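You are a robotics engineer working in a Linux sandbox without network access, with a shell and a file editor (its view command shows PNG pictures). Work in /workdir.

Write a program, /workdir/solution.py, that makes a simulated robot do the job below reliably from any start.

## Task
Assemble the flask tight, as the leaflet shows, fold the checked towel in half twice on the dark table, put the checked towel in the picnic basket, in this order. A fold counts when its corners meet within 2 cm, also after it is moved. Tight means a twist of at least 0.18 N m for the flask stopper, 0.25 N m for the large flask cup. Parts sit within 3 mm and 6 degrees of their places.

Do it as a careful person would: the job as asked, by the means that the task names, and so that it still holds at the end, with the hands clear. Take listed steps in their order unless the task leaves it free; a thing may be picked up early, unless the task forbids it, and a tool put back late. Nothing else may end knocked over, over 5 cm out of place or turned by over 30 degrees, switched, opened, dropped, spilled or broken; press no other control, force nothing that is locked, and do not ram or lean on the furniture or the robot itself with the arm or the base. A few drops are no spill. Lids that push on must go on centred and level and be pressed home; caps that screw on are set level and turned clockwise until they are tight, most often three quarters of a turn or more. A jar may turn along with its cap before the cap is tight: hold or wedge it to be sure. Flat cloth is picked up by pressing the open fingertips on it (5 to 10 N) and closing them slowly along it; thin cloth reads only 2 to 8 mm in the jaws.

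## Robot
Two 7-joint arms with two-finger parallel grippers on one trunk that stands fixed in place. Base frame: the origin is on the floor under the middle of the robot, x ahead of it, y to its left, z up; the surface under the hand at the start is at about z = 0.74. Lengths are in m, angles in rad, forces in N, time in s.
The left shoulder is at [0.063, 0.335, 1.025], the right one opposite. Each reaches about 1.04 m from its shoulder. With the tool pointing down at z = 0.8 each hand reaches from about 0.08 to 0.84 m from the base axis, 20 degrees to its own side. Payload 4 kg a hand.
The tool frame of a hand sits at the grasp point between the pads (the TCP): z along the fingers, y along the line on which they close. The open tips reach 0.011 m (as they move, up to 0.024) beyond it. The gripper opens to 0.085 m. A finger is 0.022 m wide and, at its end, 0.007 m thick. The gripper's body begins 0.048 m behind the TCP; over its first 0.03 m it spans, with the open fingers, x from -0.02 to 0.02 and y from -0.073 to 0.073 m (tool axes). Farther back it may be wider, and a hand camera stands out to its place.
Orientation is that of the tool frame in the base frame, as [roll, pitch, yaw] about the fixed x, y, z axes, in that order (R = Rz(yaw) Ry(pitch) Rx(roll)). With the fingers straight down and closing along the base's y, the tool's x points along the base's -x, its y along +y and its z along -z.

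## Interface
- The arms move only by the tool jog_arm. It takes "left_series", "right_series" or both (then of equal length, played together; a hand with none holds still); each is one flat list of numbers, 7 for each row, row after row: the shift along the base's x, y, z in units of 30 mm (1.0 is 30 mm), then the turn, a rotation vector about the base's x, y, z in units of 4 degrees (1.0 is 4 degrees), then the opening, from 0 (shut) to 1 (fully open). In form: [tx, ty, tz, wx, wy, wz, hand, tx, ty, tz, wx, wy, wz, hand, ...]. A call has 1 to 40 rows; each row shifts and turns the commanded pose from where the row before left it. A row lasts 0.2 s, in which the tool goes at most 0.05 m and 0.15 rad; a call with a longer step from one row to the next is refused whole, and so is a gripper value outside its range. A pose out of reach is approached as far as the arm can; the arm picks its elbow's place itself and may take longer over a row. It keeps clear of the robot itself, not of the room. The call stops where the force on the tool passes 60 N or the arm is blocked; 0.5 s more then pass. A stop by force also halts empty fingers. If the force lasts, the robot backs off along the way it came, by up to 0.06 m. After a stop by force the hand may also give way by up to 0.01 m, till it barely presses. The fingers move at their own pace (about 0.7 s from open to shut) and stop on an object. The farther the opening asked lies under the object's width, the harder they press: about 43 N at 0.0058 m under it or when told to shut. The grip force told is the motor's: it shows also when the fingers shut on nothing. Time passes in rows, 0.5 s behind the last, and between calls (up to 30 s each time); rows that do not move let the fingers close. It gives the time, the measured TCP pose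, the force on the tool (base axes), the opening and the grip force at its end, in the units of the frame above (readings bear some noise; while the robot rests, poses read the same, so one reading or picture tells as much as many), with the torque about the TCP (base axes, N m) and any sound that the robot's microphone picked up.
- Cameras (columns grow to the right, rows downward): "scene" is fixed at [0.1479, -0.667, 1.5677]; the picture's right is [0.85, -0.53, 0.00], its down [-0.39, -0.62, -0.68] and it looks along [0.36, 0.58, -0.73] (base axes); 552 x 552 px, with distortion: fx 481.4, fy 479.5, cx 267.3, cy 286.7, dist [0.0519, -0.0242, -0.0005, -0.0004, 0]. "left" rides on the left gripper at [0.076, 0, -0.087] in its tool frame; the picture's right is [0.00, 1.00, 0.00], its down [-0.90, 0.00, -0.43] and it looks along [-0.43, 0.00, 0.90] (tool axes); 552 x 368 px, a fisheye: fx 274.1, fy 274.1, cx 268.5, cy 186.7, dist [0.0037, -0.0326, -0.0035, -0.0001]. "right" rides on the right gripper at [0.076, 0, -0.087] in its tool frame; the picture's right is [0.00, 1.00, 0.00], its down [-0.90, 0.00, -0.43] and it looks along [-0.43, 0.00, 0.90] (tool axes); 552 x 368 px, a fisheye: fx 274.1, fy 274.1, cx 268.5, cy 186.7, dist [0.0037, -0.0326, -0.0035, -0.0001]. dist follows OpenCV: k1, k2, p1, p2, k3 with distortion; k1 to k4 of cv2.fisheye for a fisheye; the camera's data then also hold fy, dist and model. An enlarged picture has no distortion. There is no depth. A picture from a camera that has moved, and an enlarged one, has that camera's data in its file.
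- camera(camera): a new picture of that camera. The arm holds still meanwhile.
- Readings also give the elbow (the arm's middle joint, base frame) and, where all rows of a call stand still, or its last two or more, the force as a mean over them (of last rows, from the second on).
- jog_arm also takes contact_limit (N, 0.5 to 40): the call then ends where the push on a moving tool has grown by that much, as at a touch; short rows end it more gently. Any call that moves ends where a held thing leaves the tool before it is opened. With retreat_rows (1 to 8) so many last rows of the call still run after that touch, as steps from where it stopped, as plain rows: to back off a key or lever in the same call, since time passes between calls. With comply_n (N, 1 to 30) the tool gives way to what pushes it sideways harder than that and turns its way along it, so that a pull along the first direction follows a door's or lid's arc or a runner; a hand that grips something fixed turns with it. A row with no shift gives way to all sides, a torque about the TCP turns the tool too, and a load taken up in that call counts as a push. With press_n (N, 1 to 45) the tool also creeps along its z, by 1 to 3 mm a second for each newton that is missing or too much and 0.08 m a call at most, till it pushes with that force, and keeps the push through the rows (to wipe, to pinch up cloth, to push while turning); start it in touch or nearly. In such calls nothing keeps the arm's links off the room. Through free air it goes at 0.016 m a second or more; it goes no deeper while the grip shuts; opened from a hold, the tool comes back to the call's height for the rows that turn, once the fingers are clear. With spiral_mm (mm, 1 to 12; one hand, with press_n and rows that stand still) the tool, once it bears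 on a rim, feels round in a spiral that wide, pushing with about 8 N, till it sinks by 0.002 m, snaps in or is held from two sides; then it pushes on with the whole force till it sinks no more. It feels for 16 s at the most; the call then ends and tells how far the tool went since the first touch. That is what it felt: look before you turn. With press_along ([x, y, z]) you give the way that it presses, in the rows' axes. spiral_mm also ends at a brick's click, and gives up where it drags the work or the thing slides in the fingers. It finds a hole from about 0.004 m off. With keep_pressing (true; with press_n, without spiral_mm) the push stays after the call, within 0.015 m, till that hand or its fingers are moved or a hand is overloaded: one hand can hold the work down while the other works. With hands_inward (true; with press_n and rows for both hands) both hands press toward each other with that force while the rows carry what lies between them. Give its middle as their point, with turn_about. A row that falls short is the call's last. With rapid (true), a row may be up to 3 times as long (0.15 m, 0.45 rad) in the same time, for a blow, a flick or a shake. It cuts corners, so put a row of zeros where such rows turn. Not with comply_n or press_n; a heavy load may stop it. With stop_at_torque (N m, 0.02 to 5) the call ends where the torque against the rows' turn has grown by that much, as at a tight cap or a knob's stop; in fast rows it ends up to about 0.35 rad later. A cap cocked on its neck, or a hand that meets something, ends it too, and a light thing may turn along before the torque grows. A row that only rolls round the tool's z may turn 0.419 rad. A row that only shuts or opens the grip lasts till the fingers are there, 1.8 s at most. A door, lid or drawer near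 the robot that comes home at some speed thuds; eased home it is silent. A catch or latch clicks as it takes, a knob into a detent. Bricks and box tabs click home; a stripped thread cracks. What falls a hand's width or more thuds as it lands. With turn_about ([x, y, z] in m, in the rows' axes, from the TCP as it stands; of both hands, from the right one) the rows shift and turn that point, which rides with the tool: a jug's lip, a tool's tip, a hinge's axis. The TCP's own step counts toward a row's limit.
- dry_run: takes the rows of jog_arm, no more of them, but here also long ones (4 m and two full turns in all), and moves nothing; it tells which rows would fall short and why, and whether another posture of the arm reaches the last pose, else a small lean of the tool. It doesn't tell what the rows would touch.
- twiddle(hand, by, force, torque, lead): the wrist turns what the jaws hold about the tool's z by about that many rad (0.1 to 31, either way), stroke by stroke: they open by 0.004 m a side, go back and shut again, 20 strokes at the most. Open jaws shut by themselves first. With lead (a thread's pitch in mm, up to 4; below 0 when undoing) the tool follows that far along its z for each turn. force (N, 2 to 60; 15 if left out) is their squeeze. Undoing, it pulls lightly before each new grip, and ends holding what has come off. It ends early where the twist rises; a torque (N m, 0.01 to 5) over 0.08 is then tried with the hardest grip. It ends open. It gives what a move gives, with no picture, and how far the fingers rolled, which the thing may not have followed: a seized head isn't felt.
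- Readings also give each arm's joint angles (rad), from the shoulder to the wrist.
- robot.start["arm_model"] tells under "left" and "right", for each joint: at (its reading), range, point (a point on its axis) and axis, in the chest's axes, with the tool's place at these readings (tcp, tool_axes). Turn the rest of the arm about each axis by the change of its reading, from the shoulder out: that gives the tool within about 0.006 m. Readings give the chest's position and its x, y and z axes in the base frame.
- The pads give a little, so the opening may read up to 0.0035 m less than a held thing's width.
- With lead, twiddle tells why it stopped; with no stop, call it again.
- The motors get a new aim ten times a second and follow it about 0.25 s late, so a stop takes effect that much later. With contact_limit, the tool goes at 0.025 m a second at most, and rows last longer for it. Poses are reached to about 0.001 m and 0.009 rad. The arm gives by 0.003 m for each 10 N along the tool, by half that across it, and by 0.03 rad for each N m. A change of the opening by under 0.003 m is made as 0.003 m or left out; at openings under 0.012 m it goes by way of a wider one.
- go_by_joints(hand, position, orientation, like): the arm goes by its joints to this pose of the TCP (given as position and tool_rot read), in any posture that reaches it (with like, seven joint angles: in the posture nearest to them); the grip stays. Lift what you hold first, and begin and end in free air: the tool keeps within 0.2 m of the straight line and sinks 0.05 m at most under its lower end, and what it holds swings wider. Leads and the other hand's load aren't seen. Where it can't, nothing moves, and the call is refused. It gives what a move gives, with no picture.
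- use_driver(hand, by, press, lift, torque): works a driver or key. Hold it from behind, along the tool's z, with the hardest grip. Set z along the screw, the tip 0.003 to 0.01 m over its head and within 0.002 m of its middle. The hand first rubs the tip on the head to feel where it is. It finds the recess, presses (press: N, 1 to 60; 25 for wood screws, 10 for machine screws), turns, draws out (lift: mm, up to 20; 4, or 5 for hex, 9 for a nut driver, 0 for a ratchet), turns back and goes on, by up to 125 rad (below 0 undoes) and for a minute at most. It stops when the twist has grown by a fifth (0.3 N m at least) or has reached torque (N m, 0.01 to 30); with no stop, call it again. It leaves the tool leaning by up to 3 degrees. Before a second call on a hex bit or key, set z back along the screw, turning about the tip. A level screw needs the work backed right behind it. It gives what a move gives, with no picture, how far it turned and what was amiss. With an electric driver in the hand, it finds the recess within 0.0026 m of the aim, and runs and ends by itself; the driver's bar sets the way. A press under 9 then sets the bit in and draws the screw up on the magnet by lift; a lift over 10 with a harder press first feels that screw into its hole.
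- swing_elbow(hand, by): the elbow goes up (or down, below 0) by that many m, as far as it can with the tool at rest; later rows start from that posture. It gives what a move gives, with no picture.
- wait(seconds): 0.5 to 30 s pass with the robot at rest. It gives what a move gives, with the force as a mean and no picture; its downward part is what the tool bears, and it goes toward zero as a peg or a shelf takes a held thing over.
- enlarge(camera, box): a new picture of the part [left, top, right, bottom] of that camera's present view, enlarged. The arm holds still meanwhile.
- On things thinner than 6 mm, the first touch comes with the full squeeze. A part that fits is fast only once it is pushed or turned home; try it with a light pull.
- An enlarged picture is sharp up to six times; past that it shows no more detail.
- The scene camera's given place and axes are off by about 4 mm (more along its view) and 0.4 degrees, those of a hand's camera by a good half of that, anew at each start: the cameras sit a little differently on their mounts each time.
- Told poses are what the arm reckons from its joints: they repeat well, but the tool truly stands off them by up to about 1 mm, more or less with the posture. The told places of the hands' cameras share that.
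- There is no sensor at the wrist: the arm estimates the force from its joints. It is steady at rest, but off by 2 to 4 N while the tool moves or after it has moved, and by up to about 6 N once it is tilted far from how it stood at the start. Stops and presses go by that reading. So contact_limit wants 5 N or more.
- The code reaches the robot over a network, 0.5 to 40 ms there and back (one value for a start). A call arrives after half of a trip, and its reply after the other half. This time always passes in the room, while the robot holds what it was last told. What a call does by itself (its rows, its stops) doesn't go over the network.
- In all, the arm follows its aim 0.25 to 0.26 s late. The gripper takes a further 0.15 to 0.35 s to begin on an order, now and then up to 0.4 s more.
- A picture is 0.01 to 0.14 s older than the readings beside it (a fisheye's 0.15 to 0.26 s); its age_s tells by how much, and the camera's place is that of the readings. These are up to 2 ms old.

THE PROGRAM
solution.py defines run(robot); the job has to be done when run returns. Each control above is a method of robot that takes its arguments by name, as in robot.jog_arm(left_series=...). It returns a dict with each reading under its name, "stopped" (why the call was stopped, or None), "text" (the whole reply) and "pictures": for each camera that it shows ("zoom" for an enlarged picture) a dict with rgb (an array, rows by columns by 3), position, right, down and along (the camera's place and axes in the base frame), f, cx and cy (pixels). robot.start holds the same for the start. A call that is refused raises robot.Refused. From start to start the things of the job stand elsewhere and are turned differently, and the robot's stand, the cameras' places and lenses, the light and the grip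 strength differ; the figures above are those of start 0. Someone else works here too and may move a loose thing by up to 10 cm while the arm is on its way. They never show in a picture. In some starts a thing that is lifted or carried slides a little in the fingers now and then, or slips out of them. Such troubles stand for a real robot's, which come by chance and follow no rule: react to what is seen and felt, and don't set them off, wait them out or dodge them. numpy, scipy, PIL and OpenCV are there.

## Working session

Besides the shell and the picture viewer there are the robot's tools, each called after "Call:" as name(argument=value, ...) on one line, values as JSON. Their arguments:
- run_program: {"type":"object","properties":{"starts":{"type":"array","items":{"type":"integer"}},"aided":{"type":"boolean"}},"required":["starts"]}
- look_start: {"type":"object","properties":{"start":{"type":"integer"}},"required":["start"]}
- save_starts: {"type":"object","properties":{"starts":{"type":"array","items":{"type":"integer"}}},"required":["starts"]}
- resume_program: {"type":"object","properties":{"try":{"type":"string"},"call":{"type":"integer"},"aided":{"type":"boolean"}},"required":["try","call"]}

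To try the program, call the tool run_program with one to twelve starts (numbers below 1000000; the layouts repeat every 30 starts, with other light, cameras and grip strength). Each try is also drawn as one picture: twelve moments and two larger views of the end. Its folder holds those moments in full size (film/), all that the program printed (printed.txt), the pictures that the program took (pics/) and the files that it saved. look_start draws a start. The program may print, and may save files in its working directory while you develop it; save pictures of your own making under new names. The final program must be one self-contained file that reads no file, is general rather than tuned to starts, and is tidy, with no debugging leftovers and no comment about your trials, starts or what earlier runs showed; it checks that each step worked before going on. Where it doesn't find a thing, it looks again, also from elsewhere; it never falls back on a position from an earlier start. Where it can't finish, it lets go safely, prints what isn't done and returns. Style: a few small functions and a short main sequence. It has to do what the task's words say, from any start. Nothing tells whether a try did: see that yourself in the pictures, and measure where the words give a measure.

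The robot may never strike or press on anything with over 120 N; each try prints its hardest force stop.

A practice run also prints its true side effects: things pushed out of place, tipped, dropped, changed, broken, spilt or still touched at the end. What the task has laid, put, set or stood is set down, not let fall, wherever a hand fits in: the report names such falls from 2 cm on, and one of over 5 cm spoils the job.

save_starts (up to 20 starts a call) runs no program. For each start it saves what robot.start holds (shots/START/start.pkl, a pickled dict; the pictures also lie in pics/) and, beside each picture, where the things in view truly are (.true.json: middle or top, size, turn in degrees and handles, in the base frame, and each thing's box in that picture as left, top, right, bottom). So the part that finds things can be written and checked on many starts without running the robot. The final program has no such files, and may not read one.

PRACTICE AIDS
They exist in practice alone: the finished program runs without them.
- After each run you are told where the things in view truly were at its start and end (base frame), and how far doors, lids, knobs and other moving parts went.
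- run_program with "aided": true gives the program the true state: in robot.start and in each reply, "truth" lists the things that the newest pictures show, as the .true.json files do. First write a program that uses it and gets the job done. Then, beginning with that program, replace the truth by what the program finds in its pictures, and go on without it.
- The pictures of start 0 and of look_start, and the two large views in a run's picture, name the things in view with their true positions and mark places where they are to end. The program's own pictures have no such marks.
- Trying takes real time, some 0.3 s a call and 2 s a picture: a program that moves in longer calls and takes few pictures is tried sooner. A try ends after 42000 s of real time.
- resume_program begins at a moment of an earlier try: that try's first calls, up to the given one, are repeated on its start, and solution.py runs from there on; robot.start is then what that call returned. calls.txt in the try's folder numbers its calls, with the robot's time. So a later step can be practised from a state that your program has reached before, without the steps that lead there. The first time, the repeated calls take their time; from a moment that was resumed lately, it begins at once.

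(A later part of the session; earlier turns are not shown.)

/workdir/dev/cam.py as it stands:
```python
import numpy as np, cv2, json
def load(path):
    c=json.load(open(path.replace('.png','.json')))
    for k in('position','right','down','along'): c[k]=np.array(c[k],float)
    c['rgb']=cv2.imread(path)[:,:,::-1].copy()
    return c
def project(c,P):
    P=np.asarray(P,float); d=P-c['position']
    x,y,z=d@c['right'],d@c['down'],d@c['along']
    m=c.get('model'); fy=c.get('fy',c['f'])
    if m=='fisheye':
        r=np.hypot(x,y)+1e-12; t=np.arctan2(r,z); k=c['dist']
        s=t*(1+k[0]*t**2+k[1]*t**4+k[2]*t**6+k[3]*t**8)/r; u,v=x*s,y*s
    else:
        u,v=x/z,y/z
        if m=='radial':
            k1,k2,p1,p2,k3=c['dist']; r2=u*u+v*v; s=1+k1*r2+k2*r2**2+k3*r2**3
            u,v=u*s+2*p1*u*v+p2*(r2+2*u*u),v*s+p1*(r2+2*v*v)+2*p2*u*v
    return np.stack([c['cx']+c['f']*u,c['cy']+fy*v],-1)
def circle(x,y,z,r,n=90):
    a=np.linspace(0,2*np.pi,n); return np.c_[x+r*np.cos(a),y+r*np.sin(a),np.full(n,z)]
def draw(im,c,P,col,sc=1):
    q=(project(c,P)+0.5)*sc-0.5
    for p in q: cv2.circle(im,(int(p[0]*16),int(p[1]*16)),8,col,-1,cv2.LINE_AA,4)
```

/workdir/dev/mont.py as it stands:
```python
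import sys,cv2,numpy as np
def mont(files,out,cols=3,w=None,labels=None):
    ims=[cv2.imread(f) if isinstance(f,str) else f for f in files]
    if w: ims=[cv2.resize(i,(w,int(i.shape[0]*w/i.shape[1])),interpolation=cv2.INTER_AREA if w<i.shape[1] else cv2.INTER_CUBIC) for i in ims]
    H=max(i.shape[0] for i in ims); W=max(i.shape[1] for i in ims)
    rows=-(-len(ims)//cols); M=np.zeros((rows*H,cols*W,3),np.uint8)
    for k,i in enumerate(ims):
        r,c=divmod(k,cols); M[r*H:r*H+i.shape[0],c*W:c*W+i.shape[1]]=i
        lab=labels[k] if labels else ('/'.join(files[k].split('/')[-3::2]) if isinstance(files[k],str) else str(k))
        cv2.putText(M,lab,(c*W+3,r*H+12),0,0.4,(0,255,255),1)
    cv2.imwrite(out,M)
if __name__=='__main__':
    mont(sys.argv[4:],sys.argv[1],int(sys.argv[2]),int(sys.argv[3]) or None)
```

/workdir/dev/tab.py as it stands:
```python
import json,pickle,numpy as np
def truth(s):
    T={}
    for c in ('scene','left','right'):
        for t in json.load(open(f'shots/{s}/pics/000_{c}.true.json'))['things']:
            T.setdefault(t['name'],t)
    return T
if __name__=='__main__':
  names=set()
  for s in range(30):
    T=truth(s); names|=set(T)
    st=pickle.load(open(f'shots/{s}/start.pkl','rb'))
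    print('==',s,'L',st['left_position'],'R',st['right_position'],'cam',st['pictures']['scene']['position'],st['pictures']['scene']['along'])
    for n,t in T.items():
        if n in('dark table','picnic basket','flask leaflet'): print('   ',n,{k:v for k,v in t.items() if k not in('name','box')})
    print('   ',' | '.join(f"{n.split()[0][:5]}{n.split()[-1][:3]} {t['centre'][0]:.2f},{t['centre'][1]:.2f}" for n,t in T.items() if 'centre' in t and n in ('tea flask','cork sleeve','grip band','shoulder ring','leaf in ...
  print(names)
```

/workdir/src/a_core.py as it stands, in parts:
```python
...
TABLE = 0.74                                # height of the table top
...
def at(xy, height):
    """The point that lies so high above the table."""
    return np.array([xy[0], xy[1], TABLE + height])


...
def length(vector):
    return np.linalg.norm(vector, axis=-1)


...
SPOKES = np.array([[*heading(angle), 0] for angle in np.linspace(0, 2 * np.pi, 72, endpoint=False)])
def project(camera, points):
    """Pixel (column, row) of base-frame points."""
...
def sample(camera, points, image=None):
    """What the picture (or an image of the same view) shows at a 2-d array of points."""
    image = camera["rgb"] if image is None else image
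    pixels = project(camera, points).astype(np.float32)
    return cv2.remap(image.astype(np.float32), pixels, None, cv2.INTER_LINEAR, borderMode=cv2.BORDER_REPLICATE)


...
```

Call:
run_program(starts=[0,1,3,4,8,10,13,15,19,21,22,29])

```text
start 0: the program ran to its end; ended at 15 s after 13 calls; force stops 0; side effects: none; picture: runs/011_start0/film.png
truly, at the start (base frame, m): tea flask middle [0.455, 0.419, 0.821], turned 79.0 degrees; cork sleeve middle [0.827, 0.21, 0.77], turned 154.0 degrees; grip band middle [0.553, 0.471, 0.749], turned -159.0 degrees; shoulder ring middle [0.58, 0.103, 0.745], turned -107.0 degrees; leaf infuser middle [0.772, 0.399, 0.765], turned -30.0 degrees; stopper seal middle [0.671, 0.438, 0.746], turned -28.0 degrees; small flask cup middle [0.574, 0.295, 0.764], turned -39.0 degrees; flask stopper middle [0.437, 0.157, 0.751], turned 141.0 degrees; large flask cup middle [0.476, 0.258, 0.771], turned -36.0 degrees; checked towel middle [0.52, -0.082, 0.762], its own corners [[0.526, -0.019, 0.741], [0.616, -0.112, 0.78], [0.513, -0.101, 0.795], [0.446, 0.011, 0.741]], 22% lying open; dark table top [0.63, 0.46, 0.74], turned -90.0 degrees; picnic basket top [0.552, -0.383, 0.745], turned -97.0 degrees; yellow vented lid middle [0.465, 0.64, 0.75], turned -90.0 degrees; airlock bell middle [0.56, 0.65, 0.755], turned -90.0 degrees; red airlock middle [0.68, 0.593, 0.778], turned -90.0 degrees
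truly, at the end (base frame, m): tea flask middle [0.455, 0.419, 0.821], turned 79.0 degrees; cork sleeve middle [0.827, 0.21, 0.77], turned 154.0 degrees; grip band middle [0.553, 0.471, 0.749], turned -159.0 degrees; shoulder ring middle [0.58, 0.103, 0.745], turned -107.0 degrees; leaf infuser middle [0.772, 0.399, 0.765], turned -30.0 degrees; stopper seal middle [0.671, 0.438, 0.746], turned -28.0 degrees; small flask cup middle [0.574, 0.295, 0.764], turned -39.0 degrees; flask stopper middle [0.437, 0.157, 0.751], turned 141.0 degrees; large flask cup middle [0.476, 0.258, 0.771], turned -36.0 degrees; checked towel middle [0.52, -0.082, 0.762], its own corners [[0.526, -0.019, 0.741], [0.616, -0.112, 0.78], [0.513, -0.101, 0.795], [0.446, 0.011, 0.741]], 22% lying open; dark table top [0.63, 0.46, 0.74], turned -90.0 degrees; picnic basket top [0.552, -0.383, 0.745], turned -97.0 degrees; flask leaflet middle [0.811, -0.099, 0.883], turned -88.0 degrees; ball holder middle [0.525, -0.9, 0.75], turned -90.0 degrees; dryer ball middle [0.46, -1.01, 0.763], turned -90.0 degrees

start 1: the program ran to its end; ended at 15 s after 13 calls; force stops 0; side effects: none; picture: runs/011_start1/film.png
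truly, at the start (base frame, m): tea flask middle [0.44, 0.211, 0.821], turned 138.0 degrees; cork sleeve middle [0.559, 0.097, 0.77], turned 79.0 degrees; grip band middle [0.665, 0.183, 0.749], turned 174.0 degrees; shoulder ring middle [0.39, 0.114, 0.745], turned 108.0 degrees; leaf infuser middle [0.386, -0.065, 0.765], turned -173.0 degrees; stopper seal middle [0.5, -0.141, 0.746], turned 47.0 degrees; small flask cup middle [0.373, -0.194, 0.764], turned -40.0 degrees; flask stopper middle [0.64, -0.054, 0.751], turned 54.0 degrees; large flask cup middle [0.544, -0.048, 0.771], turned 141.0 degrees; checked towel middle [0.413, -0.38, 0.762], its own corners [[0.421, -0.325, 0.741], [0.503, -0.482, 0.748], [0.432, -0.397, 0.789], [0.371, -0.274, 0.741]], 27% lying open; dark table top [0.53, 0.16, 0.74], turned -90.0 degrees; picnic basket top [0.5, -0.69, 0.745], turned -90.0 degrees; flask leaflet middle [0.714, -0.353, 0.883], turned -89.0 degrees; picnic basket middle [0.5, -0.69, 0.767], turned -90.0 degrees
truly, at the end (base frame, m): tea flask middle [0.44, 0.211, 0.821], turned 138.0 degrees; cork sleeve middle [0.559, 0.097, 0.77], turned 79.0 degrees; grip band middle [0.665, 0.183, 0.749], turned 174.0 degrees; shoulder ring middle [0.39, 0.114, 0.745], turned 108.0 degrees; leaf infuser middle [0.386, -0.065, 0.765], turned -173.0 degrees; stopper seal middle [0.5, -0.141, 0.746], turned 47.0 degrees; small flask cup middle [0.373, -0.194, 0.764], turned -40.0 degrees; flask stopper middle [0.64, -0.054, 0.751], turned 54.0 degrees; large flask cup middle [0.544, -0.048, 0.771], turned 141.0 degrees; checked towel middle [0.413, -0.38, 0.762], its own corners [[0.421, -0.325, 0.741], [0.503, -0.482, 0.748], [0.432, -0.397, 0.789], [0.371,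 -0.274, 0.741]], 27% lying open; dark table top [0.53, 0.16, 0.74], turned -90.0 degrees; picnic basket top [0.5, -0.69, 0.745], turned -90.0 degrees; picnic basket middle [0.5, -0.69, 0.767], turned -90.0 degrees; red airlock middle [0.58, 0.293, 0.778], turned -90.0 degrees; flask leaflet middle [0.714, -0.353, 0.883], turned -89.0 degrees

start 3: the program ran to its end; ended at 14 s after 13 calls; force stops 0; side effects: none; picture: runs/011_start3/film.png
truly, at the start (base frame, m): tea flask middle [0.535, 0.273, 0.821], turned 65.0 degrees; cork sleeve middle [0.649, 0.305, 0.77], turned -178.0 degrees; grip band middle [0.628, 0.193, 0.749], turned 81.0 degrees; shoulder ring middle [0.503, 0.511, 0.745], turned -120.0 degrees; leaf infuser middle [0.59, 0.445, 0.765], turned 166.0 degrees; stopper seal middle [0.469, 0.398, 0.746], turned 34.0 degrees; small flask cup middle [0.37, 0.303, 0.764], turned 58.0 degrees; flask stopper middle [0.521, 0.116, 0.751], turned 111.0 degrees; large flask cup middle [0.665, 0.379, 0.771], turned -89.0 degrees; checked towel middle [0.439, -0.036, 0.764], its own corners [[0.468, 0.02, 0.741], [0.533, -0.089, 0.752], [0.464, -0.063, 0.797], [0.417, 0.072, 0.741]], 24% lying open; dark table top [0.53, 0.46, 0.74], turned -90.0 degrees; picnic basket top [0.468, -0.342, 0.745], turned -86.0 degrees; flask leaflet middle [0.714, -0.074, 0.883], turned -90.0 degrees; picnic basket middle [0.468, -0.342, 0.767], turned -86.0 degrees
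truly, at the end (base frame, m): tea flask middle [0.535, 0.273, 0.821], turned 65.0 degrees; cork sleeve middle [0.649, 0.305, 0.77], turned -178.0 degrees; grip band middle [0.628, 0.193, 0.749], turned 81.0 degrees; shoulder ring middle [0.503, 0.511, 0.745], turned -120.0 degrees; leaf infuser middle [0.59, 0.445, 0.765], turned 166.0 degrees; stopper seal middle [0.469, 0.398, 0.746], turned 34.0 degrees; small flask cup middle [0.37, 0.303, 0.764], turned 58.0 degrees; flask stopper middle [0.521, 0.116, 0.751], turned 111.0 degrees; large flask cup middle [0.665, 0.379, 0.771], turned -89.0 degrees; checked towel middle [0.439, -0.036, 0.764], its own corners [[0.468, 0.02, 0.741], [0.533, -0.089, 0.752], [0.464, -0.063, 0.797], [0.417, 0.072, 0.741]], 24% lying open; dark table top [0.53, 0.46, 0.74], turned -90.0 degrees; picnic basket top [0.468, -0.342, 0.745], turned -86.0 degrees; flask leaflet middle [0.714, -0.074, 0.883], turned -90.0 degrees; ball holder middle [0.425, -0.9, 0.75], turned -90.0 degrees

start 4: the program ran to its end; ended at 15 s after 13 calls; force stops 0; side effects: none; picture: runs/011_start4/film.png
truly, at the start (base frame, m): tea flask middle [0.519, 0.052, 0.821], turned 13.0 degrees; cork sleeve middle [0.485, 0.484, 0.77], turned -128.0 degrees; grip band middle [0.765, 0.199, 0.749], turned 159.0 degrees; shoulder ring middle [0.507, 0.333, 0.745], turned -98.0 degrees; leaf infuser middle [0.662, 0.467, 0.765], turned 103.0 degrees; stopper seal middle [0.594, 0.399, 0.746], turned 12.0 degrees; small flask cup middle [0.387, 0.069, 0.764], turned 96.0 degrees; flask stopper middle [0.407, 0.133, 0.751], turned -156.0 degrees; large flask cup middle [0.517, 0.198, 0.771], turned 49.0 degrees; checked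 towel middle [0.461, -0.112, 0.761], its own corners [[0.455, -0.082, 0.741], [0.551, -0.152, 0.779], [0.477, -0.147, 0.805], [0.409, -0.007, 0.741]], 24% lying open; dark table top [0.58, 0.41, 0.74], turned -90.0 degrees; picnic basket top [0.5, -0.412, 0.745], turned -81.0 degrees; picnic basket middle [0.5, -0.412, 0.767], turned -81.0 degrees; flask leaflet middle [0.764, -0.115, 0.883], turned -90.0 degrees
truly, at the end (base frame, m): tea flask middle [0.519, 0.052, 0.821], turned 13.0 degrees; cork sleeve middle [0.485, 0.484, 0.77], turned -128.0 degrees; grip band middle [0.765, 0.199, 0.749], turned 159.0 degrees; shoulder ring middle [0.507, 0.333, 0.745], turned -98.0 degrees; leaf infuser middle [0.662, 0.467, 0.765], turned 103.0 degrees; stopper seal middle [0.594, 0.399, 0.746], turned 12.0 degrees; small flask cup middle [0.387, 0.069, 0.764], turned 96.0 degrees; flask stopper middle [0.407, 0.133, 0.751], turned -156.0 degrees; large flask cup middle [0.517, 0.198, 0.771], turned 49.0 degrees; checked towel middle [0.461, -0.112, 0.761], its own corners [[0.455, -0.082, 0.741], [0.551, -0.152, 0.779], [0.477, -0.147, 0.805], [0.409, -0.007, 0.741]], 24% lying open; dark table top [0.58, 0.41, 0.74], turned -90.0 degrees; picnic basket top [0.5, -0.412, 0.745], turned -81.0 degrees; flask leaflet middle [0.764, -0.115, 0.883], turned -90.0 degrees; ball holder middle [0.475, -0.95, 0.75], turned -90.0 degrees

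start 8: the program ran to its end; ended at 15 s after 13 calls; force stops 0; side effects: none; picture: runs/011_start8/film.png
truly, at the start (base frame, m): tea flask middle [0.517, 0.285, 0.821], turned -152.0 degrees; cork sleeve middle [0.658, 0.515, 0.77], turned 53.0 degrees; grip band middle [0.492, 0.154, 0.749], turned 80.0 degrees; shoulder ring middle [0.517, 0.507, 0.745], turned 157.0 degrees; leaf infuser middle [0.593, 0.41, 0.765], turned -35.0 degrees; stopper seal middle [0.434, 0.341, 0.746], turned 5.0 degrees; small flask cup middle [0.602, 0.123, 0.764], turned 174.0 degrees; flask stopper middle [0.602, 0.279, 0.751], turned -54.0 degrees; large flask cup middle [0.421, 0.45, 0.771], turned -73.0 degrees; checked towel middle [0.537, -0.03, 0.764], its own corners [[0.537, 0.011, 0.741], [0.627, -0.073, 0.774], [0.541, -0.035, 0.796], [0.461, 0.062, 0.741]], 22% lying open; dark table top [0.58, 0.51, 0.74], turned -90.0 degrees; picnic basket top [0.501, -0.314, 0.745], turned -87.0 degrees; red airlock middle [0.63, 0.643, 0.778], turned -90.0 degrees; yellow vented lid middle [0.415, 0.69, 0.75], turned -90.0 degrees; airlock bell middle [0.51, 0.7, 0.755], turned -90.0 degrees; blue airlock middle [0.63, 0.705, 0.778], turned -90.0 degrees
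truly, at the end (base frame, m): tea flask middle [0.517, 0.285, 0.821], turned -152.0 degrees; cork sleeve middle [0.658, 0.515, 0.77], turned 53.0 degrees; grip band middle [0.492, 0.154, 0.749], turned 80.0 degrees; shoulder ring middle [0.517, 0.507, 0.745], turned 157.0 degrees; leaf infuser middle [0.593, 0.41, 0.765], turned -35.0 degrees; stopper seal middle [0.434, 0.341, 0.746], turned 5.0 degrees; small flask cup middle [0.602, 0.123, 0.764], turned 174.0 degrees; flask stopper middle [0.602, 0.279, 0.751], turned -54.0 degrees; large flask cup middle [0.421, 0.45, 0.771], turned -73.0 degrees; checked towel middle [0.537, -0.03, 0.764], its own corners [[0.537, 0.011, 0.741], [0.627, -0.073, 0.774], [0.541, -0.035, 0.796], [0.461, 0.062, 0.741]], 22% lying open; dark table top [0.58, 0.51, 0.74], turned -90.0 degrees; picnic basket top [0.501, -0.314, 0.745], turned -87.0 degrees; flask leaflet middle [0.755, -0.058, 0.883], turned -90.0 degrees; ball holder middle [0.475, -0.85, 0.75], turned -90.0 degrees; dryer ball middle [0.41, -0.96, 0.763], turned -90.0 degrees

start 10: the program ran to its end; ended at 15 s after 13 calls; force stops 0; side effects: none; picture: runs/011_start10/film.png
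truly, at the start (base frame, m): tea flask middle [0.381, 0.576, 0.821], turned -138.0 degrees; cork sleeve middle [0.571, 0.578, 0.77], turned -44.0 degrees; grip band middle [0.655, 0.423, 0.749], turned 121.0 degrees; shoulder ring middle [0.45, 0.469, 0.745], turned -96.0 degrees; leaf infuser middle [0.7, 0.544, 0.765], turned -175.0 degrees; stopper seal middle [0.468, 0.6, 0.746], turned 11.0 degrees; small flask cup middle [0.573, 0.494, 0.764], turned 87.0 degrees; flask stopper middle [0.57, 0.21, 0.751], turned 7.0 degrees; large flask cup middle [0.375, 0.381, 0.771], turned 101.0 degrees; checked towel middle [0.473, 0.101, 0.763], its own corners [[0.474, 0.151, 0.741], [0.536, 0.076, 0.778], [0.483, 0.091, 0.795], [0.385, 0.195, 0.741]], 24% lying open; dark table top [0.58, 0.61, 0.74], turned -90.0 degrees; picnic basket top [0.609, -0.241, 0.745], turned -87.0 degrees; flask leaflet middle [0.704, 0.102, 0.883], turned -92.0 degrees
truly, at the end (base frame, m): tea flask middle [0.381, 0.576, 0.821], turned -138.0 degrees; cork sleeve middle [0.571, 0.578, 0.77], turned -44.0 degrees; grip band middle [0.655, 0.423, 0.749], turned 121.0 degrees; shoulder ring middle [0.45, 0.469, 0.745], turned -96.0 degrees; leaf infuser middle [0.7, 0.544, 0.765], turned -175.0 degrees; stopper seal middle [0.468, 0.6, 0.746], turned 11.0 degrees; small flask cup middle [0.573, 0.494, 0.764], turned 87.0 degrees; flask stopper middle [0.57, 0.21, 0.751], turned 7.0 degrees; large flask cup middle [0.375, 0.381, 0.771], turned 101.0 degrees; checked towel middle [0.473, 0.101, 0.763], its own corners [[0.474, 0.151, 0.741], [0.536, 0.076, 0.778], [0.483, 0.091, 0.795], [0.385, 0.195, 0.741]], 24% lying open; dark table top [0.58, 0.61, 0.74], turned -90.0 degrees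; picnic basket top [0.609, -0.241, 0.745], turned -87.0 degrees; flask leaflet middle [0.704, 0.102, 0.883], turned -92.0 degrees; ball holder middle [0.475, -0.75, 0.75], turned -90.0 degrees; dryer ball middle [0.41, -0.86, 0.763], turned -90.0 degrees; picnic basket middle [0.609, -0.241, 0.767], turned -87.0 degrees

start 13: the program ran to its end; ended at 17 s after 13 calls; force stops 0; side effects: none; picture: runs/011_start13/film.png
truly, at the start (base frame, m): tea flask middle [0.696, 0.4, 0.821], turned -51.0 degrees; cork sleeve middle [0.457, 0.668, 0.77], turned 179.0 degrees; grip band middle [0.588, 0.185, 0.749], turned -87.0 degrees; shoulder ring middle [0.521, 0.494, 0.745], turned -107.0 degrees; leaf infuser middle [0.504, 0.412, 0.765], turned -176.0 degrees; stopper seal middle [0.426, 0.482, 0.746], turned -109.0 degrees; small flask cup middle [0.596, 0.276, 0.764], turned 167.0 degrees; flask stopper middle [0.417, 0.289, 0.751], turned -150.0 degrees; large flask cup middle [0.656, 0.536, 0.771], turned 46.0 degrees; checked towel middle [0.59, 0.006, 0.762], its own corners [[0.622, 0.047, 0.741], [0.637, -0.063, 0.777], [0.595, -0.035, 0.794], [0.53, 0.065, 0.741]], 27% lying open; dark table top [0.63, 0.56, 0.74], turned -90.0 degrees; picnic basket top [0.658, -0.281, 0.745], turned -84.0 degrees; flask leaflet middle [0.774, 0.119, 0.883], turned -93.0 degrees
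truly, at the end (base frame, m): tea flask middle [0.696, 0.4, 0.821], turned -51.0 degrees; cork sleeve middle [0.457, 0.668, 0.77], turned 179.0 degrees; grip band middle [0.588, 0.185, 0.749], turned -87.0 degrees; shoulder ring middle [0.521, 0.494, 0.745], turned -107.0 degrees; leaf infuser middle [0.504, 0.412, 0.765], turned -176.0 degrees; stopper seal middle [0.426, 0.482, 0.746], turned -109.0 degrees; small flask cup middle [0.596, 0.276, 0.764], turned 167.0 degrees; flask stopper middle [0.417, 0.289, 0.751], turned -150.0 degrees; large flask cup middle [0.656, 0.536, 0.771], turned 46.0 degrees; checked towel middle [0.59, 0.006, 0.762], its own corners [[0.622, 0.047, 0.741], [0.637, -0.063, 0.777], [0.595, -0.035, 0.794], [0.53, 0.065, 0.741]], 27% lying open; dark table top [0.63, 0.56, 0.74], turned -90.0 degrees; picnic basket top [0.658, -0.281, 0.745], turned -84.0 degrees; flask leaflet middle [0.774, 0.119, 0.883], turned -93.0 degrees; ball holder middle [0.525, -0.8, 0.75], turned -90.0 degrees; dryer ball middle [0.46, -0.91, 0.763], turned -90.0 degrees; picnic basket middle [0.658, -0.281, 0.767], turned -84.0 degrees

start 15: the program ran to its end; ended at 15 s after 13 calls; force stops 0; side effects: none; picture: runs/011_start15/film.png
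truly, at the start (base frame, m): tea flask middle [0.64, 0.106, 0.821], turned 16.0 degrees; cork sleeve middle [0.655, 0.365, 0.77], turned -96.0 degrees; grip band middle [0.434, 0.069, 0.749], turned -135.0 degrees; shoulder ring middle [0.658, 0.235, 0.745], turned 38.0 degrees; leaf infuser middle [0.757, 0.337, 0.765], turned -141.0 degrees; stopper seal middle [0.429, 0.299, 0.746], turned 125.0 degrees; small flask cup middle [0.819, 0.179, 0.764], turned -174.0 degrees; flask stopper middle [0.399, 0.197, 0.751], turned -72.0 degrees; large flask cup middle [0.548, 0.032, 0.771], turned 21.0 degrees; checked towel middle [0.505, -0.215, 0.765], its own corners [[0.504, -0.18, 0.741], [0.584, -0.319, 0.76], [0.504, -0.223, 0.79], [0.46, -0.096, 0.741]], 25% lying open; dark table top [0.63, 0.36, 0.74], turned -90.0 degrees; picnic basket top [0.575, -0.497, 0.745], turned -91.0 degrees; flask leaflet middle [0.793, -0.155, 0.883], turned -96.0 degrees; yellow vented lid middle [0.465, 0.54, 0.75], turned -90.0 degrees; red vented lid middle [0.465, 0.615, 0.75], turned -90.0 degrees; picnic basket middle [0.575, -0.497, 0.767], turned -91.0 degrees
truly, at the end (base frame, m): tea flask middle [0.64, 0.106, 0.821], turned 16.0 degrees; cork sleeve middle [0.655, 0.365, 0.77], turned -96.0 degrees; grip band middle [0.434, 0.069, 0.749], turned -135.0 degrees; shoulder ring middle [0.658, 0.235, 0.745], turned 38.0 degrees; leaf infuser middle [0.757, 0.337, 0.765], turned -141.0 degrees; stopper seal middle [0.429, 0.299, 0.746], turned 125.0 degrees; small flask cup middle [0.819, 0.179, 0.764], turned -174.0 degrees; flask stopper middle [0.399, 0.197, 0.751], turned -72.0 degrees; large flask cup middle [0.548, 0.032, 0.771], turned 21.0 degrees; checked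 towel middle [0.505, -0.215, 0.765], its own corners [[0.504, -0.18, 0.741], [0.584, -0.319, 0.76], [0.504, -0.223, 0.79], [0.46, -0.096, 0.741]], 25% lying open; dark table top [0.63, 0.36, 0.74], turned -90.0 degrees; picnic basket top [0.575, -0.497, 0.745], turned -91.0 degrees; flask leaflet middle [0.793, -0.155, 0.883], turned -96.0 degrees; picnic basket middle [0.575, -0.497, 0.767], turned -91.0 degrees; ball holder middle [0.525, -1.0, 0.75], turned -90.0 degrees

start 19: the program ran to its end; ended at 15 s after 13 calls; force stops 0; side effects: none; picture: runs/011_start19/film.png
truly, at the start (base frame, m): tea flask middle [0.487, 0.413, 0.821], turned 30.0 degrees; cork sleeve middle [0.514, 0.315, 0.77], turned 24.0 degrees; grip band middle [0.643, 0.377, 0.749], turned -122.0 degrees; shoulder ring middle [0.668, 0.251, 0.745], turned -30.0 degrees; leaf infuser middle [0.31, 0.01, 0.765], turned 172.0 degrees; stopper seal middle [0.508, 0.104, 0.746], turned 13.0 degrees; small flask cup middle [0.532, 0.03, 0.764], turned 139.0 degrees; flask stopper middle [0.343, 0.18, 0.751], turned -2.0 degrees; large flask cup middle [0.477, 0.2, 0.771], turned 90.0 degrees; checked towel middle [0.45, -0.216, 0.763], its own corners [[0.463, -0.171, 0.741], [0.532, -0.266, 0.775], [0.451, -0.222, 0.798], [0.401, -0.108, 0.741]], 24% lying open; dark table top [0.53, 0.36, 0.74], turned -90.0 degrees; picnic basket top [0.537, -0.42, 0.745], turned -86.0 degrees; flask leaflet middle [0.662, -0.059, 0.883], turned -90.0 degrees; red airlock middle [0.58, 0.493, 0.778], turned -90.0 degrees; blue airlock middle [0.58, 0.555, 0.778], turned -90.0 degrees; airlock bell middle [0.46, 0.55, 0.755], turned -90.0 degrees
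truly, at the end (base frame, m): tea flask middle [0.487, 0.413, 0.821], turned 30.0 degrees; cork sleeve middle [0.514, 0.315, 0.77], turned 24.0 degrees; grip band middle [0.643, 0.377, 0.749], turned -122.0 degrees; shoulder ring middle [0.668, 0.251, 0.745], turned -30.0 degrees; leaf infuser middle [0.31, 0.01, 0.765], turned 172.0 degrees; stopper seal middle [0.508, 0.104, 0.746], turned 13.0 degrees; small flask cup middle [0.532, 0.03, 0.764], turned 139.0 degrees; flask stopper middle [0.343, 0.18, 0.751], turned -2.0 degrees; large flask cup middle [0.477, 0.2, 0.771], turned 90.0 degrees; checked towel middle [0.45, -0.216, 0.763], its own corners [[0.463, -0.171, 0.741], [0.532, -0.266, 0.775], [0.451, -0.222, 0.798], [0.401, -0.108, 0.741]], 24% lying open; dark table top [0.53, 0.36, 0.74], turned -90.0 degrees; picnic basket top [0.537, -0.42, 0.745], turned -86.0 degrees; flask leaflet middle [0.662, -0.059, 0.883], turned -90.0 degrees; ball holder middle [0.425, -1.0, 0.75], turned -90.0 degrees

start 21: the program ran to its end; ended at 15 s after 13 calls; force stops 0; side effects: none; picture: runs/011_start21/film.png
truly, at the start (base frame, m): tea flask middle [0.706, -0.241, 0.821], turned 68.0 degrees; cork sleeve middle [0.659, -0.045, 0.77], turned 108.0 degrees; grip band middle [0.606, -0.37, 0.749], turned 127.0 degrees; shoulder ring middle [0.545, -0.215, 0.745], turned -152.0 degrees; leaf infuser middle [0.581, 0.064, 0.765], turned -137.0 degrees; stopper seal middle [0.597, -0.137, 0.746], turned -46.0 degrees; small flask cup middle [0.422, 0.036, 0.764], turned -177.0 degrees; flask stopper middle [0.462, -0.341, 0.751], turned 5.0 degrees; large flask cup middle [0.491, -0.037, 0.771], turned 13.0 degrees; checked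 towel middle [0.465, -0.547, 0.763], its own corners [[0.482, -0.486, 0.741], [0.564, -0.601, 0.792], [0.47, -0.572, 0.803], [0.427, -0.438, 0.741]], 25% lying open; dark table top [0.58, 0.01, 0.74], turned -90.0 degrees; picnic basket top [0.528, -0.856, 0.745], turned -90.0 degrees; flask leaflet middle [0.759, -0.511, 0.883], turned -90.0 degrees; red airlock middle [0.63, 0.143, 0.778], turned -90.0 degrees
truly, at the end (base frame, m): tea flask middle [0.706, -0.241, 0.821], turned 68.0 degrees; cork sleeve middle [0.659, -0.045, 0.77], turned 108.0 degrees; grip band middle [0.606, -0.37, 0.749], turned 127.0 degrees; shoulder ring middle [0.545, -0.215, 0.745], turned -152.0 degrees; leaf infuser middle [0.581, 0.064, 0.765], turned -137.0 degrees; stopper seal middle [0.597, -0.137, 0.746], turned -46.0 degrees; small flask cup middle [0.422, 0.036, 0.764], turned -177.0 degrees; flask stopper middle [0.462, -0.341, 0.751], turned 5.0 degrees; large flask cup middle [0.491, -0.037, 0.771], turned 13.0 degrees; checked towel middle [0.465, -0.547, 0.763], its own corners [[0.482, -0.486, 0.741], [0.564, -0.601, 0.792], [0.47, -0.572, 0.803], [0.427, -0.438, 0.741]], 25% lying open; dark table top [0.58, 0.01, 0.74], turned -90.0 degrees; picnic basket top [0.528, -0.856, 0.745], turned -90.0 degrees; red airlock middle [0.63, 0.143, 0.778], turned -90.0 degrees; picnic basket middle [0.528, -0.856, 0.767], turned -90.0 degrees; blue airlock middle [0.63, 0.205, 0.778], turned -90.0 degrees; flask leaflet middle [0.759, -0.511, 0.883], turned -90.0 degrees

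start 22: the program ran to its end; ended at 14 s after 13 calls; force stops 0; side effects: none; picture: runs/011_start22/film.png
truly, at the start (base frame, m): tea flask middle [0.511, 0.04, 0.821], turned 51.0 degrees; cork sleeve middle [0.673, 0.335, 0.77], turned 95.0 degrees; grip band middle [0.848, 0.136, 0.749], turned 159.0 degrees; shoulder ring middle [0.672, 0.21, 0.745], turned 57.0 degrees; leaf infuser middle [0.518, 0.306, 0.765], turned -73.0 degrees; stopper seal middle [0.467, 0.226, 0.746], turned -147.0 degrees; small flask cup middle [0.776, 0.05, 0.764], turned -139.0 degrees; flask stopper middle [0.558, 0.214, 0.751], turned -28.0 degrees; large flask cup middle [0.675, 0.041, 0.771], turned -152.0 degrees; checked towel middle [0.601, -0.244, 0.762], its own corners [[0.595, -0.181, 0.741], [0.718, -0.317, 0.741], [0.614, -0.255, 0.797], [0.53, -0.156, 0.741]], 25% lying open; dark table top [0.68, 0.31, 0.74], turned -90.0 degrees; picnic basket top [0.592, -0.452, 0.745], turned -95.0 degrees; picnic basket middle [0.592, -0.452, 0.767], turned -95.0 degrees
truly, at the end (base frame, m): tea flask middle [0.511, 0.04, 0.821], turned 51.0 degrees; cork sleeve middle [0.673, 0.335, 0.77], turned 95.0 degrees; grip band middle [0.848, 0.136, 0.749], turned 159.0 degrees; shoulder ring middle [0.672, 0.21, 0.745], turned 57.0 degrees; leaf infuser middle [0.518, 0.306, 0.765], turned -73.0 degrees; stopper seal middle [0.467, 0.226, 0.746], turned -147.0 degrees; small flask cup middle [0.776, 0.05, 0.764], turned -139.0 degrees; flask stopper middle [0.558, 0.214, 0.751], turned -28.0 degrees; large flask cup middle [0.675, 0.041, 0.771], turned -152.0 degrees; checked towel middle [0.601, -0.244, 0.762], its own corners [[0.595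, -0.181, 0.741], [0.718, -0.317, 0.741], [0.614, -0.255, 0.797], [0.53, -0.156, 0.741]], 25% lying open; dark table top [0.68, 0.31, 0.74], turned -90.0 degrees; picnic basket top [0.592, -0.452, 0.745], turned -95.0 degrees; flask leaflet middle [0.837, -0.216, 0.883], turned -89.0 degrees; picnic basket middle [0.592, -0.452, 0.767], turned -95.0 degrees; ball holder middle [0.575, -1.05, 0.75], turned -90.0 degrees

start 29: the program ran to its end; ended at 15 s after 13 calls; force stops 0; side effects: none; picture: runs/011_start29/film.png
truly, at the start (base frame, m): tea flask middle [0.539, -0.053, 0.821], turned -166.0 degrees; cork sleeve middle [0.582, 0.069, 0.77], turned -106.0 degrees; grip band middle [0.282, 0.222, 0.749], turned 81.0 degrees; shoulder ring middle [0.572, 0.21, 0.745], turned -8.0 degrees; leaf infuser middle [0.48, 0.101, 0.765], turned 62.0 degrees; stopper seal middle [0.489, -0.178, 0.746], turned 41.0 degrees; small flask cup middle [0.339, -0.15, 0.764], turned 10.0 degrees; flask stopper middle [0.653, 0.144, 0.751], turned -77.0 degrees; large flask cup middle [0.403, 0.09, 0.771], turned 106.0 degrees; checked towel middle [0.39, -0.349, 0.763], its own corners [[0.41, -0.282, 0.741], [0.461, -0.457, 0.741], [0.375, -0.369, 0.815], [0.358, -0.236, 0.741]], 26% lying open; dark table top [0.48, 0.21, 0.74], turned -90.0 degrees; picnic basket top [0.426, -0.602, 0.745], turned -90.0 degrees; flask leaflet middle [0.664, -0.315, 0.883], turned -90.0 degrees; picnic basket middle [0.426, -0.602, 0.767], turned -90.0 degrees
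truly, at the end (base frame, m): tea flask middle [0.539, -0.053, 0.821], turned -166.0 degrees; cork sleeve middle [0.582, 0.069, 0.77], turned -106.0 degrees; grip band middle [0.282, 0.222, 0.749], turned 81.0 degrees; shoulder ring middle [0.572, 0.21, 0.745], turned -8.0 degrees; leaf infuser middle [0.48, 0.101, 0.765], turned 62.0 degrees; stopper seal middle [0.489, -0.178, 0.746], turned 41.0 degrees; small flask cup middle [0.339, -0.15, 0.764], turned 10.0 degrees; flask stopper middle [0.653, 0.144, 0.751], turned -77.0 degrees; large flask cup middle [0.403, 0.09, 0.771], turned 106.0 degrees; checked towel middle [0.39, -0.349, 0.763], its own corners [[0.41, -0.282, 0.741], [0.461, -0.457, 0.741], [0.375, -0.369, 0.815], [0.358, -0.236, 0.741]], 26% lying open; picnic basket top [0.426, -0.602, 0.745], turned -90.0 degrees; picnic basket middle [0.426, -0.602, 0.767], turned -90.0 degrees; flask leaflet middle [0.664, -0.315, 0.883], turned -90.0 degrees
```

```bash
cd /workdir
cat runs/011_start0/log.txt; python3 dev/mont.py pics/m1.png 3 440 $(ls runs/011_start0/pics/*png | tail -n +4 | head -4) $(ls runs/011_start10/pics/*png | tail -n +4 | head -5)
```

```text
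True [-0.461  0.393  0.229  1.363 -0.41   1.061  0.799] [ 0.686  0.257  0.482  1.574 -0.021  0.908 -0.23 ]
True [-0.031  0.211  0.182  1.609 -0.155  0.894  0.271] [ 0.215  0.223  0.504  1.62  -0.278  0.909  0.386]
True [ 0.403  0.25   0.103  1.557  0.134  0.918 -0.368] [-0.267  0.421  0.543  1.363 -0.565  1.122  0.916]
True [ 0.773  0.489  0.122  1.199  0.239  1.119 -0.745] [-0.602  0.681  0.527  0.927 -0.703  1.374  1.049]
```

View /workdir/pics/m1.png

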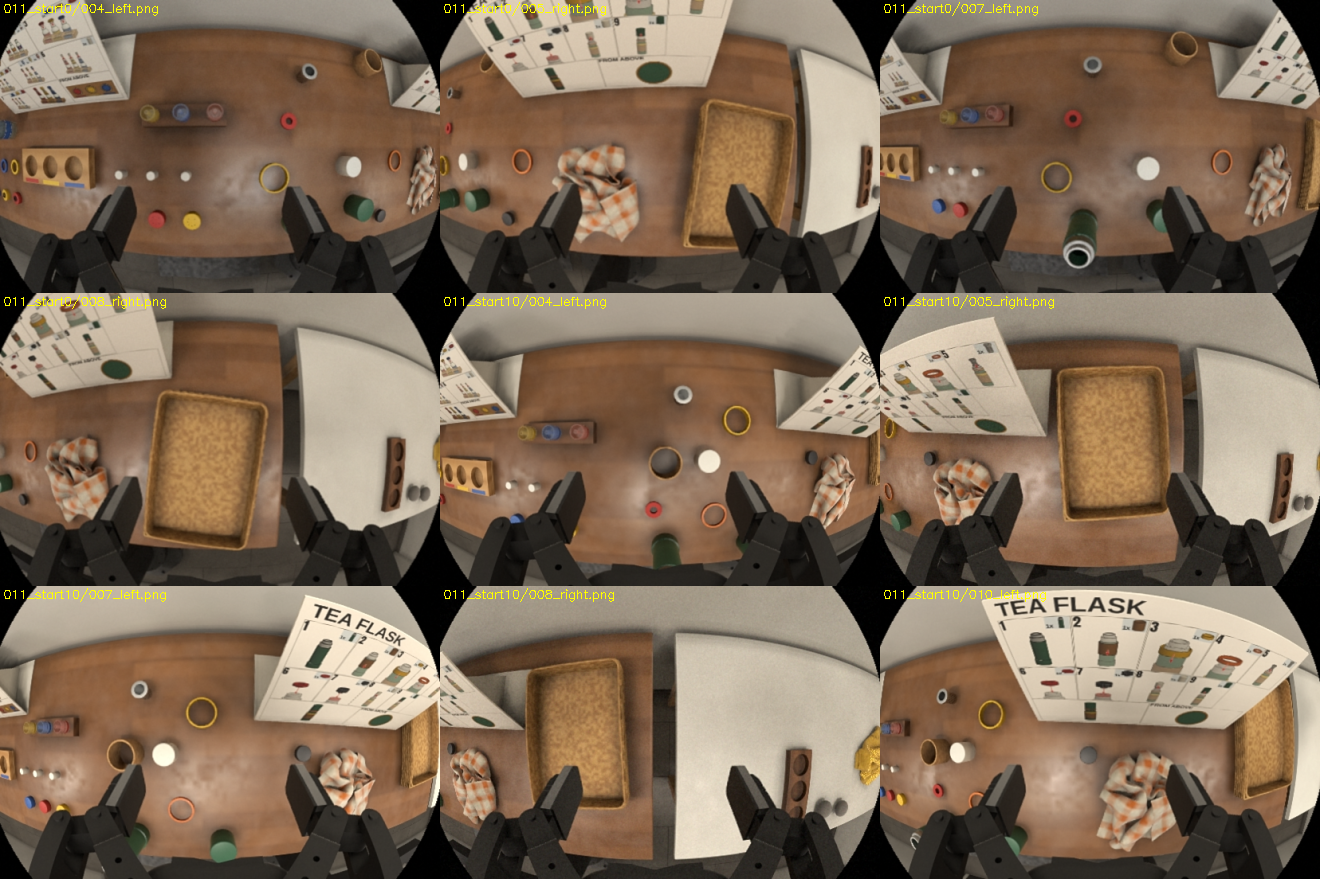

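```bash
cd /workdir; cat > dev/t4.py <<'E'
import sys,glob; sys.path.insert(0,'dev'); sys.path.insert(0,'src')
from a_core import *
from cam import load; from tab import truth; from mont import mont
np.set_printoptions(precision=2,suppress=True,linewidth=200)
def visible(c,P):
    q=project(c,P); u=(q[...,0]-c['cx'])/c['f']; v=(q[...,1]-c['cy'])/c['f']
    h,w=c['rgb'].shape[:2]
    return (np.hypot(u,v)<0.93)&(q[...,1]>1)&(q[...,0]>1)&(q[...,0]<w-2)&(v<0.5)&((v<0.11)|(np.abs(u)<0.26))
g=np.mgrid[0.95:0.2:-0.004,0.85:-1.05:-0.004]; P=np.stack([g[0],g[1],np.full(g[0].shape,TABLE)],-1)
ims=[]; stats={}
TOP={'tea flask':.0165,'cork sleeve':.0288,'grip band':.0288,'shoulder ring':.026,'leaf infuser':.014,'stopper seal':.0125,'small flask cup':.012,'flask stopper':.01,'large flask cup':.015}
for run in sorted(glob.glob('runs/011_*')):
    s=int(run.split('start')[1]); T=truth(s)
    V=[load(f) for f in sorted(glob.glob(run+'/pics/*png'))[3:]]
    S=np.array([np.where(visible(c,P)[...,None],sample(c,P),np.nan) for c in V])
    ims.append(np.nan_to_num(np.nanmedian(S,0))[:,:,::-1].astype(np.uint8))
    for k,c in enumerate(V):
        I=S[k].reshape(-1,3); I=I[np.isfinite(I[:,0])]
        br=I[(I[:,0]>1.3*I[:,2])&(I[:,0]>1.15*I[:,1])]
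        if len(br)<3000: continue
        ref=np.median(br,0); stats.setdefault('ref',[]).append(ref)
        for n,r in TOP.items():
            Q=(at(T[n]['centre'],T[n]['size'][2])+r*SPOKES)[None]
            if visible(c,Q).all() and length(Q[0,0,:2]-c['position'][:2])<0.25:
                col=np.median(sample(c,Q)[0],0); l=np.log(col/ref)
                stats.setdefault(n,[]).append([l[1],l[0]-l[1],l[2]-l[1]])
for n,v in stats.items(): v=np.array(v); print(n.ljust(16),len(v),np.percentile(v,2,0),np.median(v,0),np.percentile(v,98,0))
mont(ims,'pics/m1.png',3)
E
python3 dev/t4.py 2>&1 | grep -v -i warn
```

```text
  ims.append(np.nan_to_num(np.nanmedian(S,0))[:,:,::-1].astype(np.uint8))
ref              96 [88.13 62.2  42.16] [116.46  80.82  55.68] [142.48 100.63  71.26]
stopper seal     19 [-0.61  0.37  0.18] [-0.25  0.62  0.23] [-0.09  0.72  0.26]
grip band        20 [-0.05 -0.12 -1.17] [ 0.4  -0.09 -0.42] [ 0.51  0.01 -0.17]
leaf infuser     16 [ 0.28 -0.36  0.25] [ 0.73 -0.31  0.31] [ 1.04 -0.24  0.36]
cork sleeve      15 [-0.15 -0.11 -0.13] [ 0.22 -0.06 -0.02] [ 0.37 -0.    0.05]
shoulder ring    15 [-0.18  0.02 -0.19] [ 0.17  0.11 -0.06] [0.47 0.21 0.11]
small flask cup  11 [ 0.87 -0.35  0.26] [ 0.95 -0.32  0.28] [ 1.   -0.29  0.31]
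flask stopper    16 [-0.32 -0.33  0.28] [-0.14 -0.3   0.32] [ 0.13 -0.27  0.35]
large flask cup  14 [ 0.05 -0.75  0.08] [ 0.27 -0.63  0.14] [ 0.5  -0.48  0.22]
tea flask        11 [ 0.09 -0.34  0.11] [ 0.59 -0.33  0.29] [ 0.94 -0.09  0.36]
```

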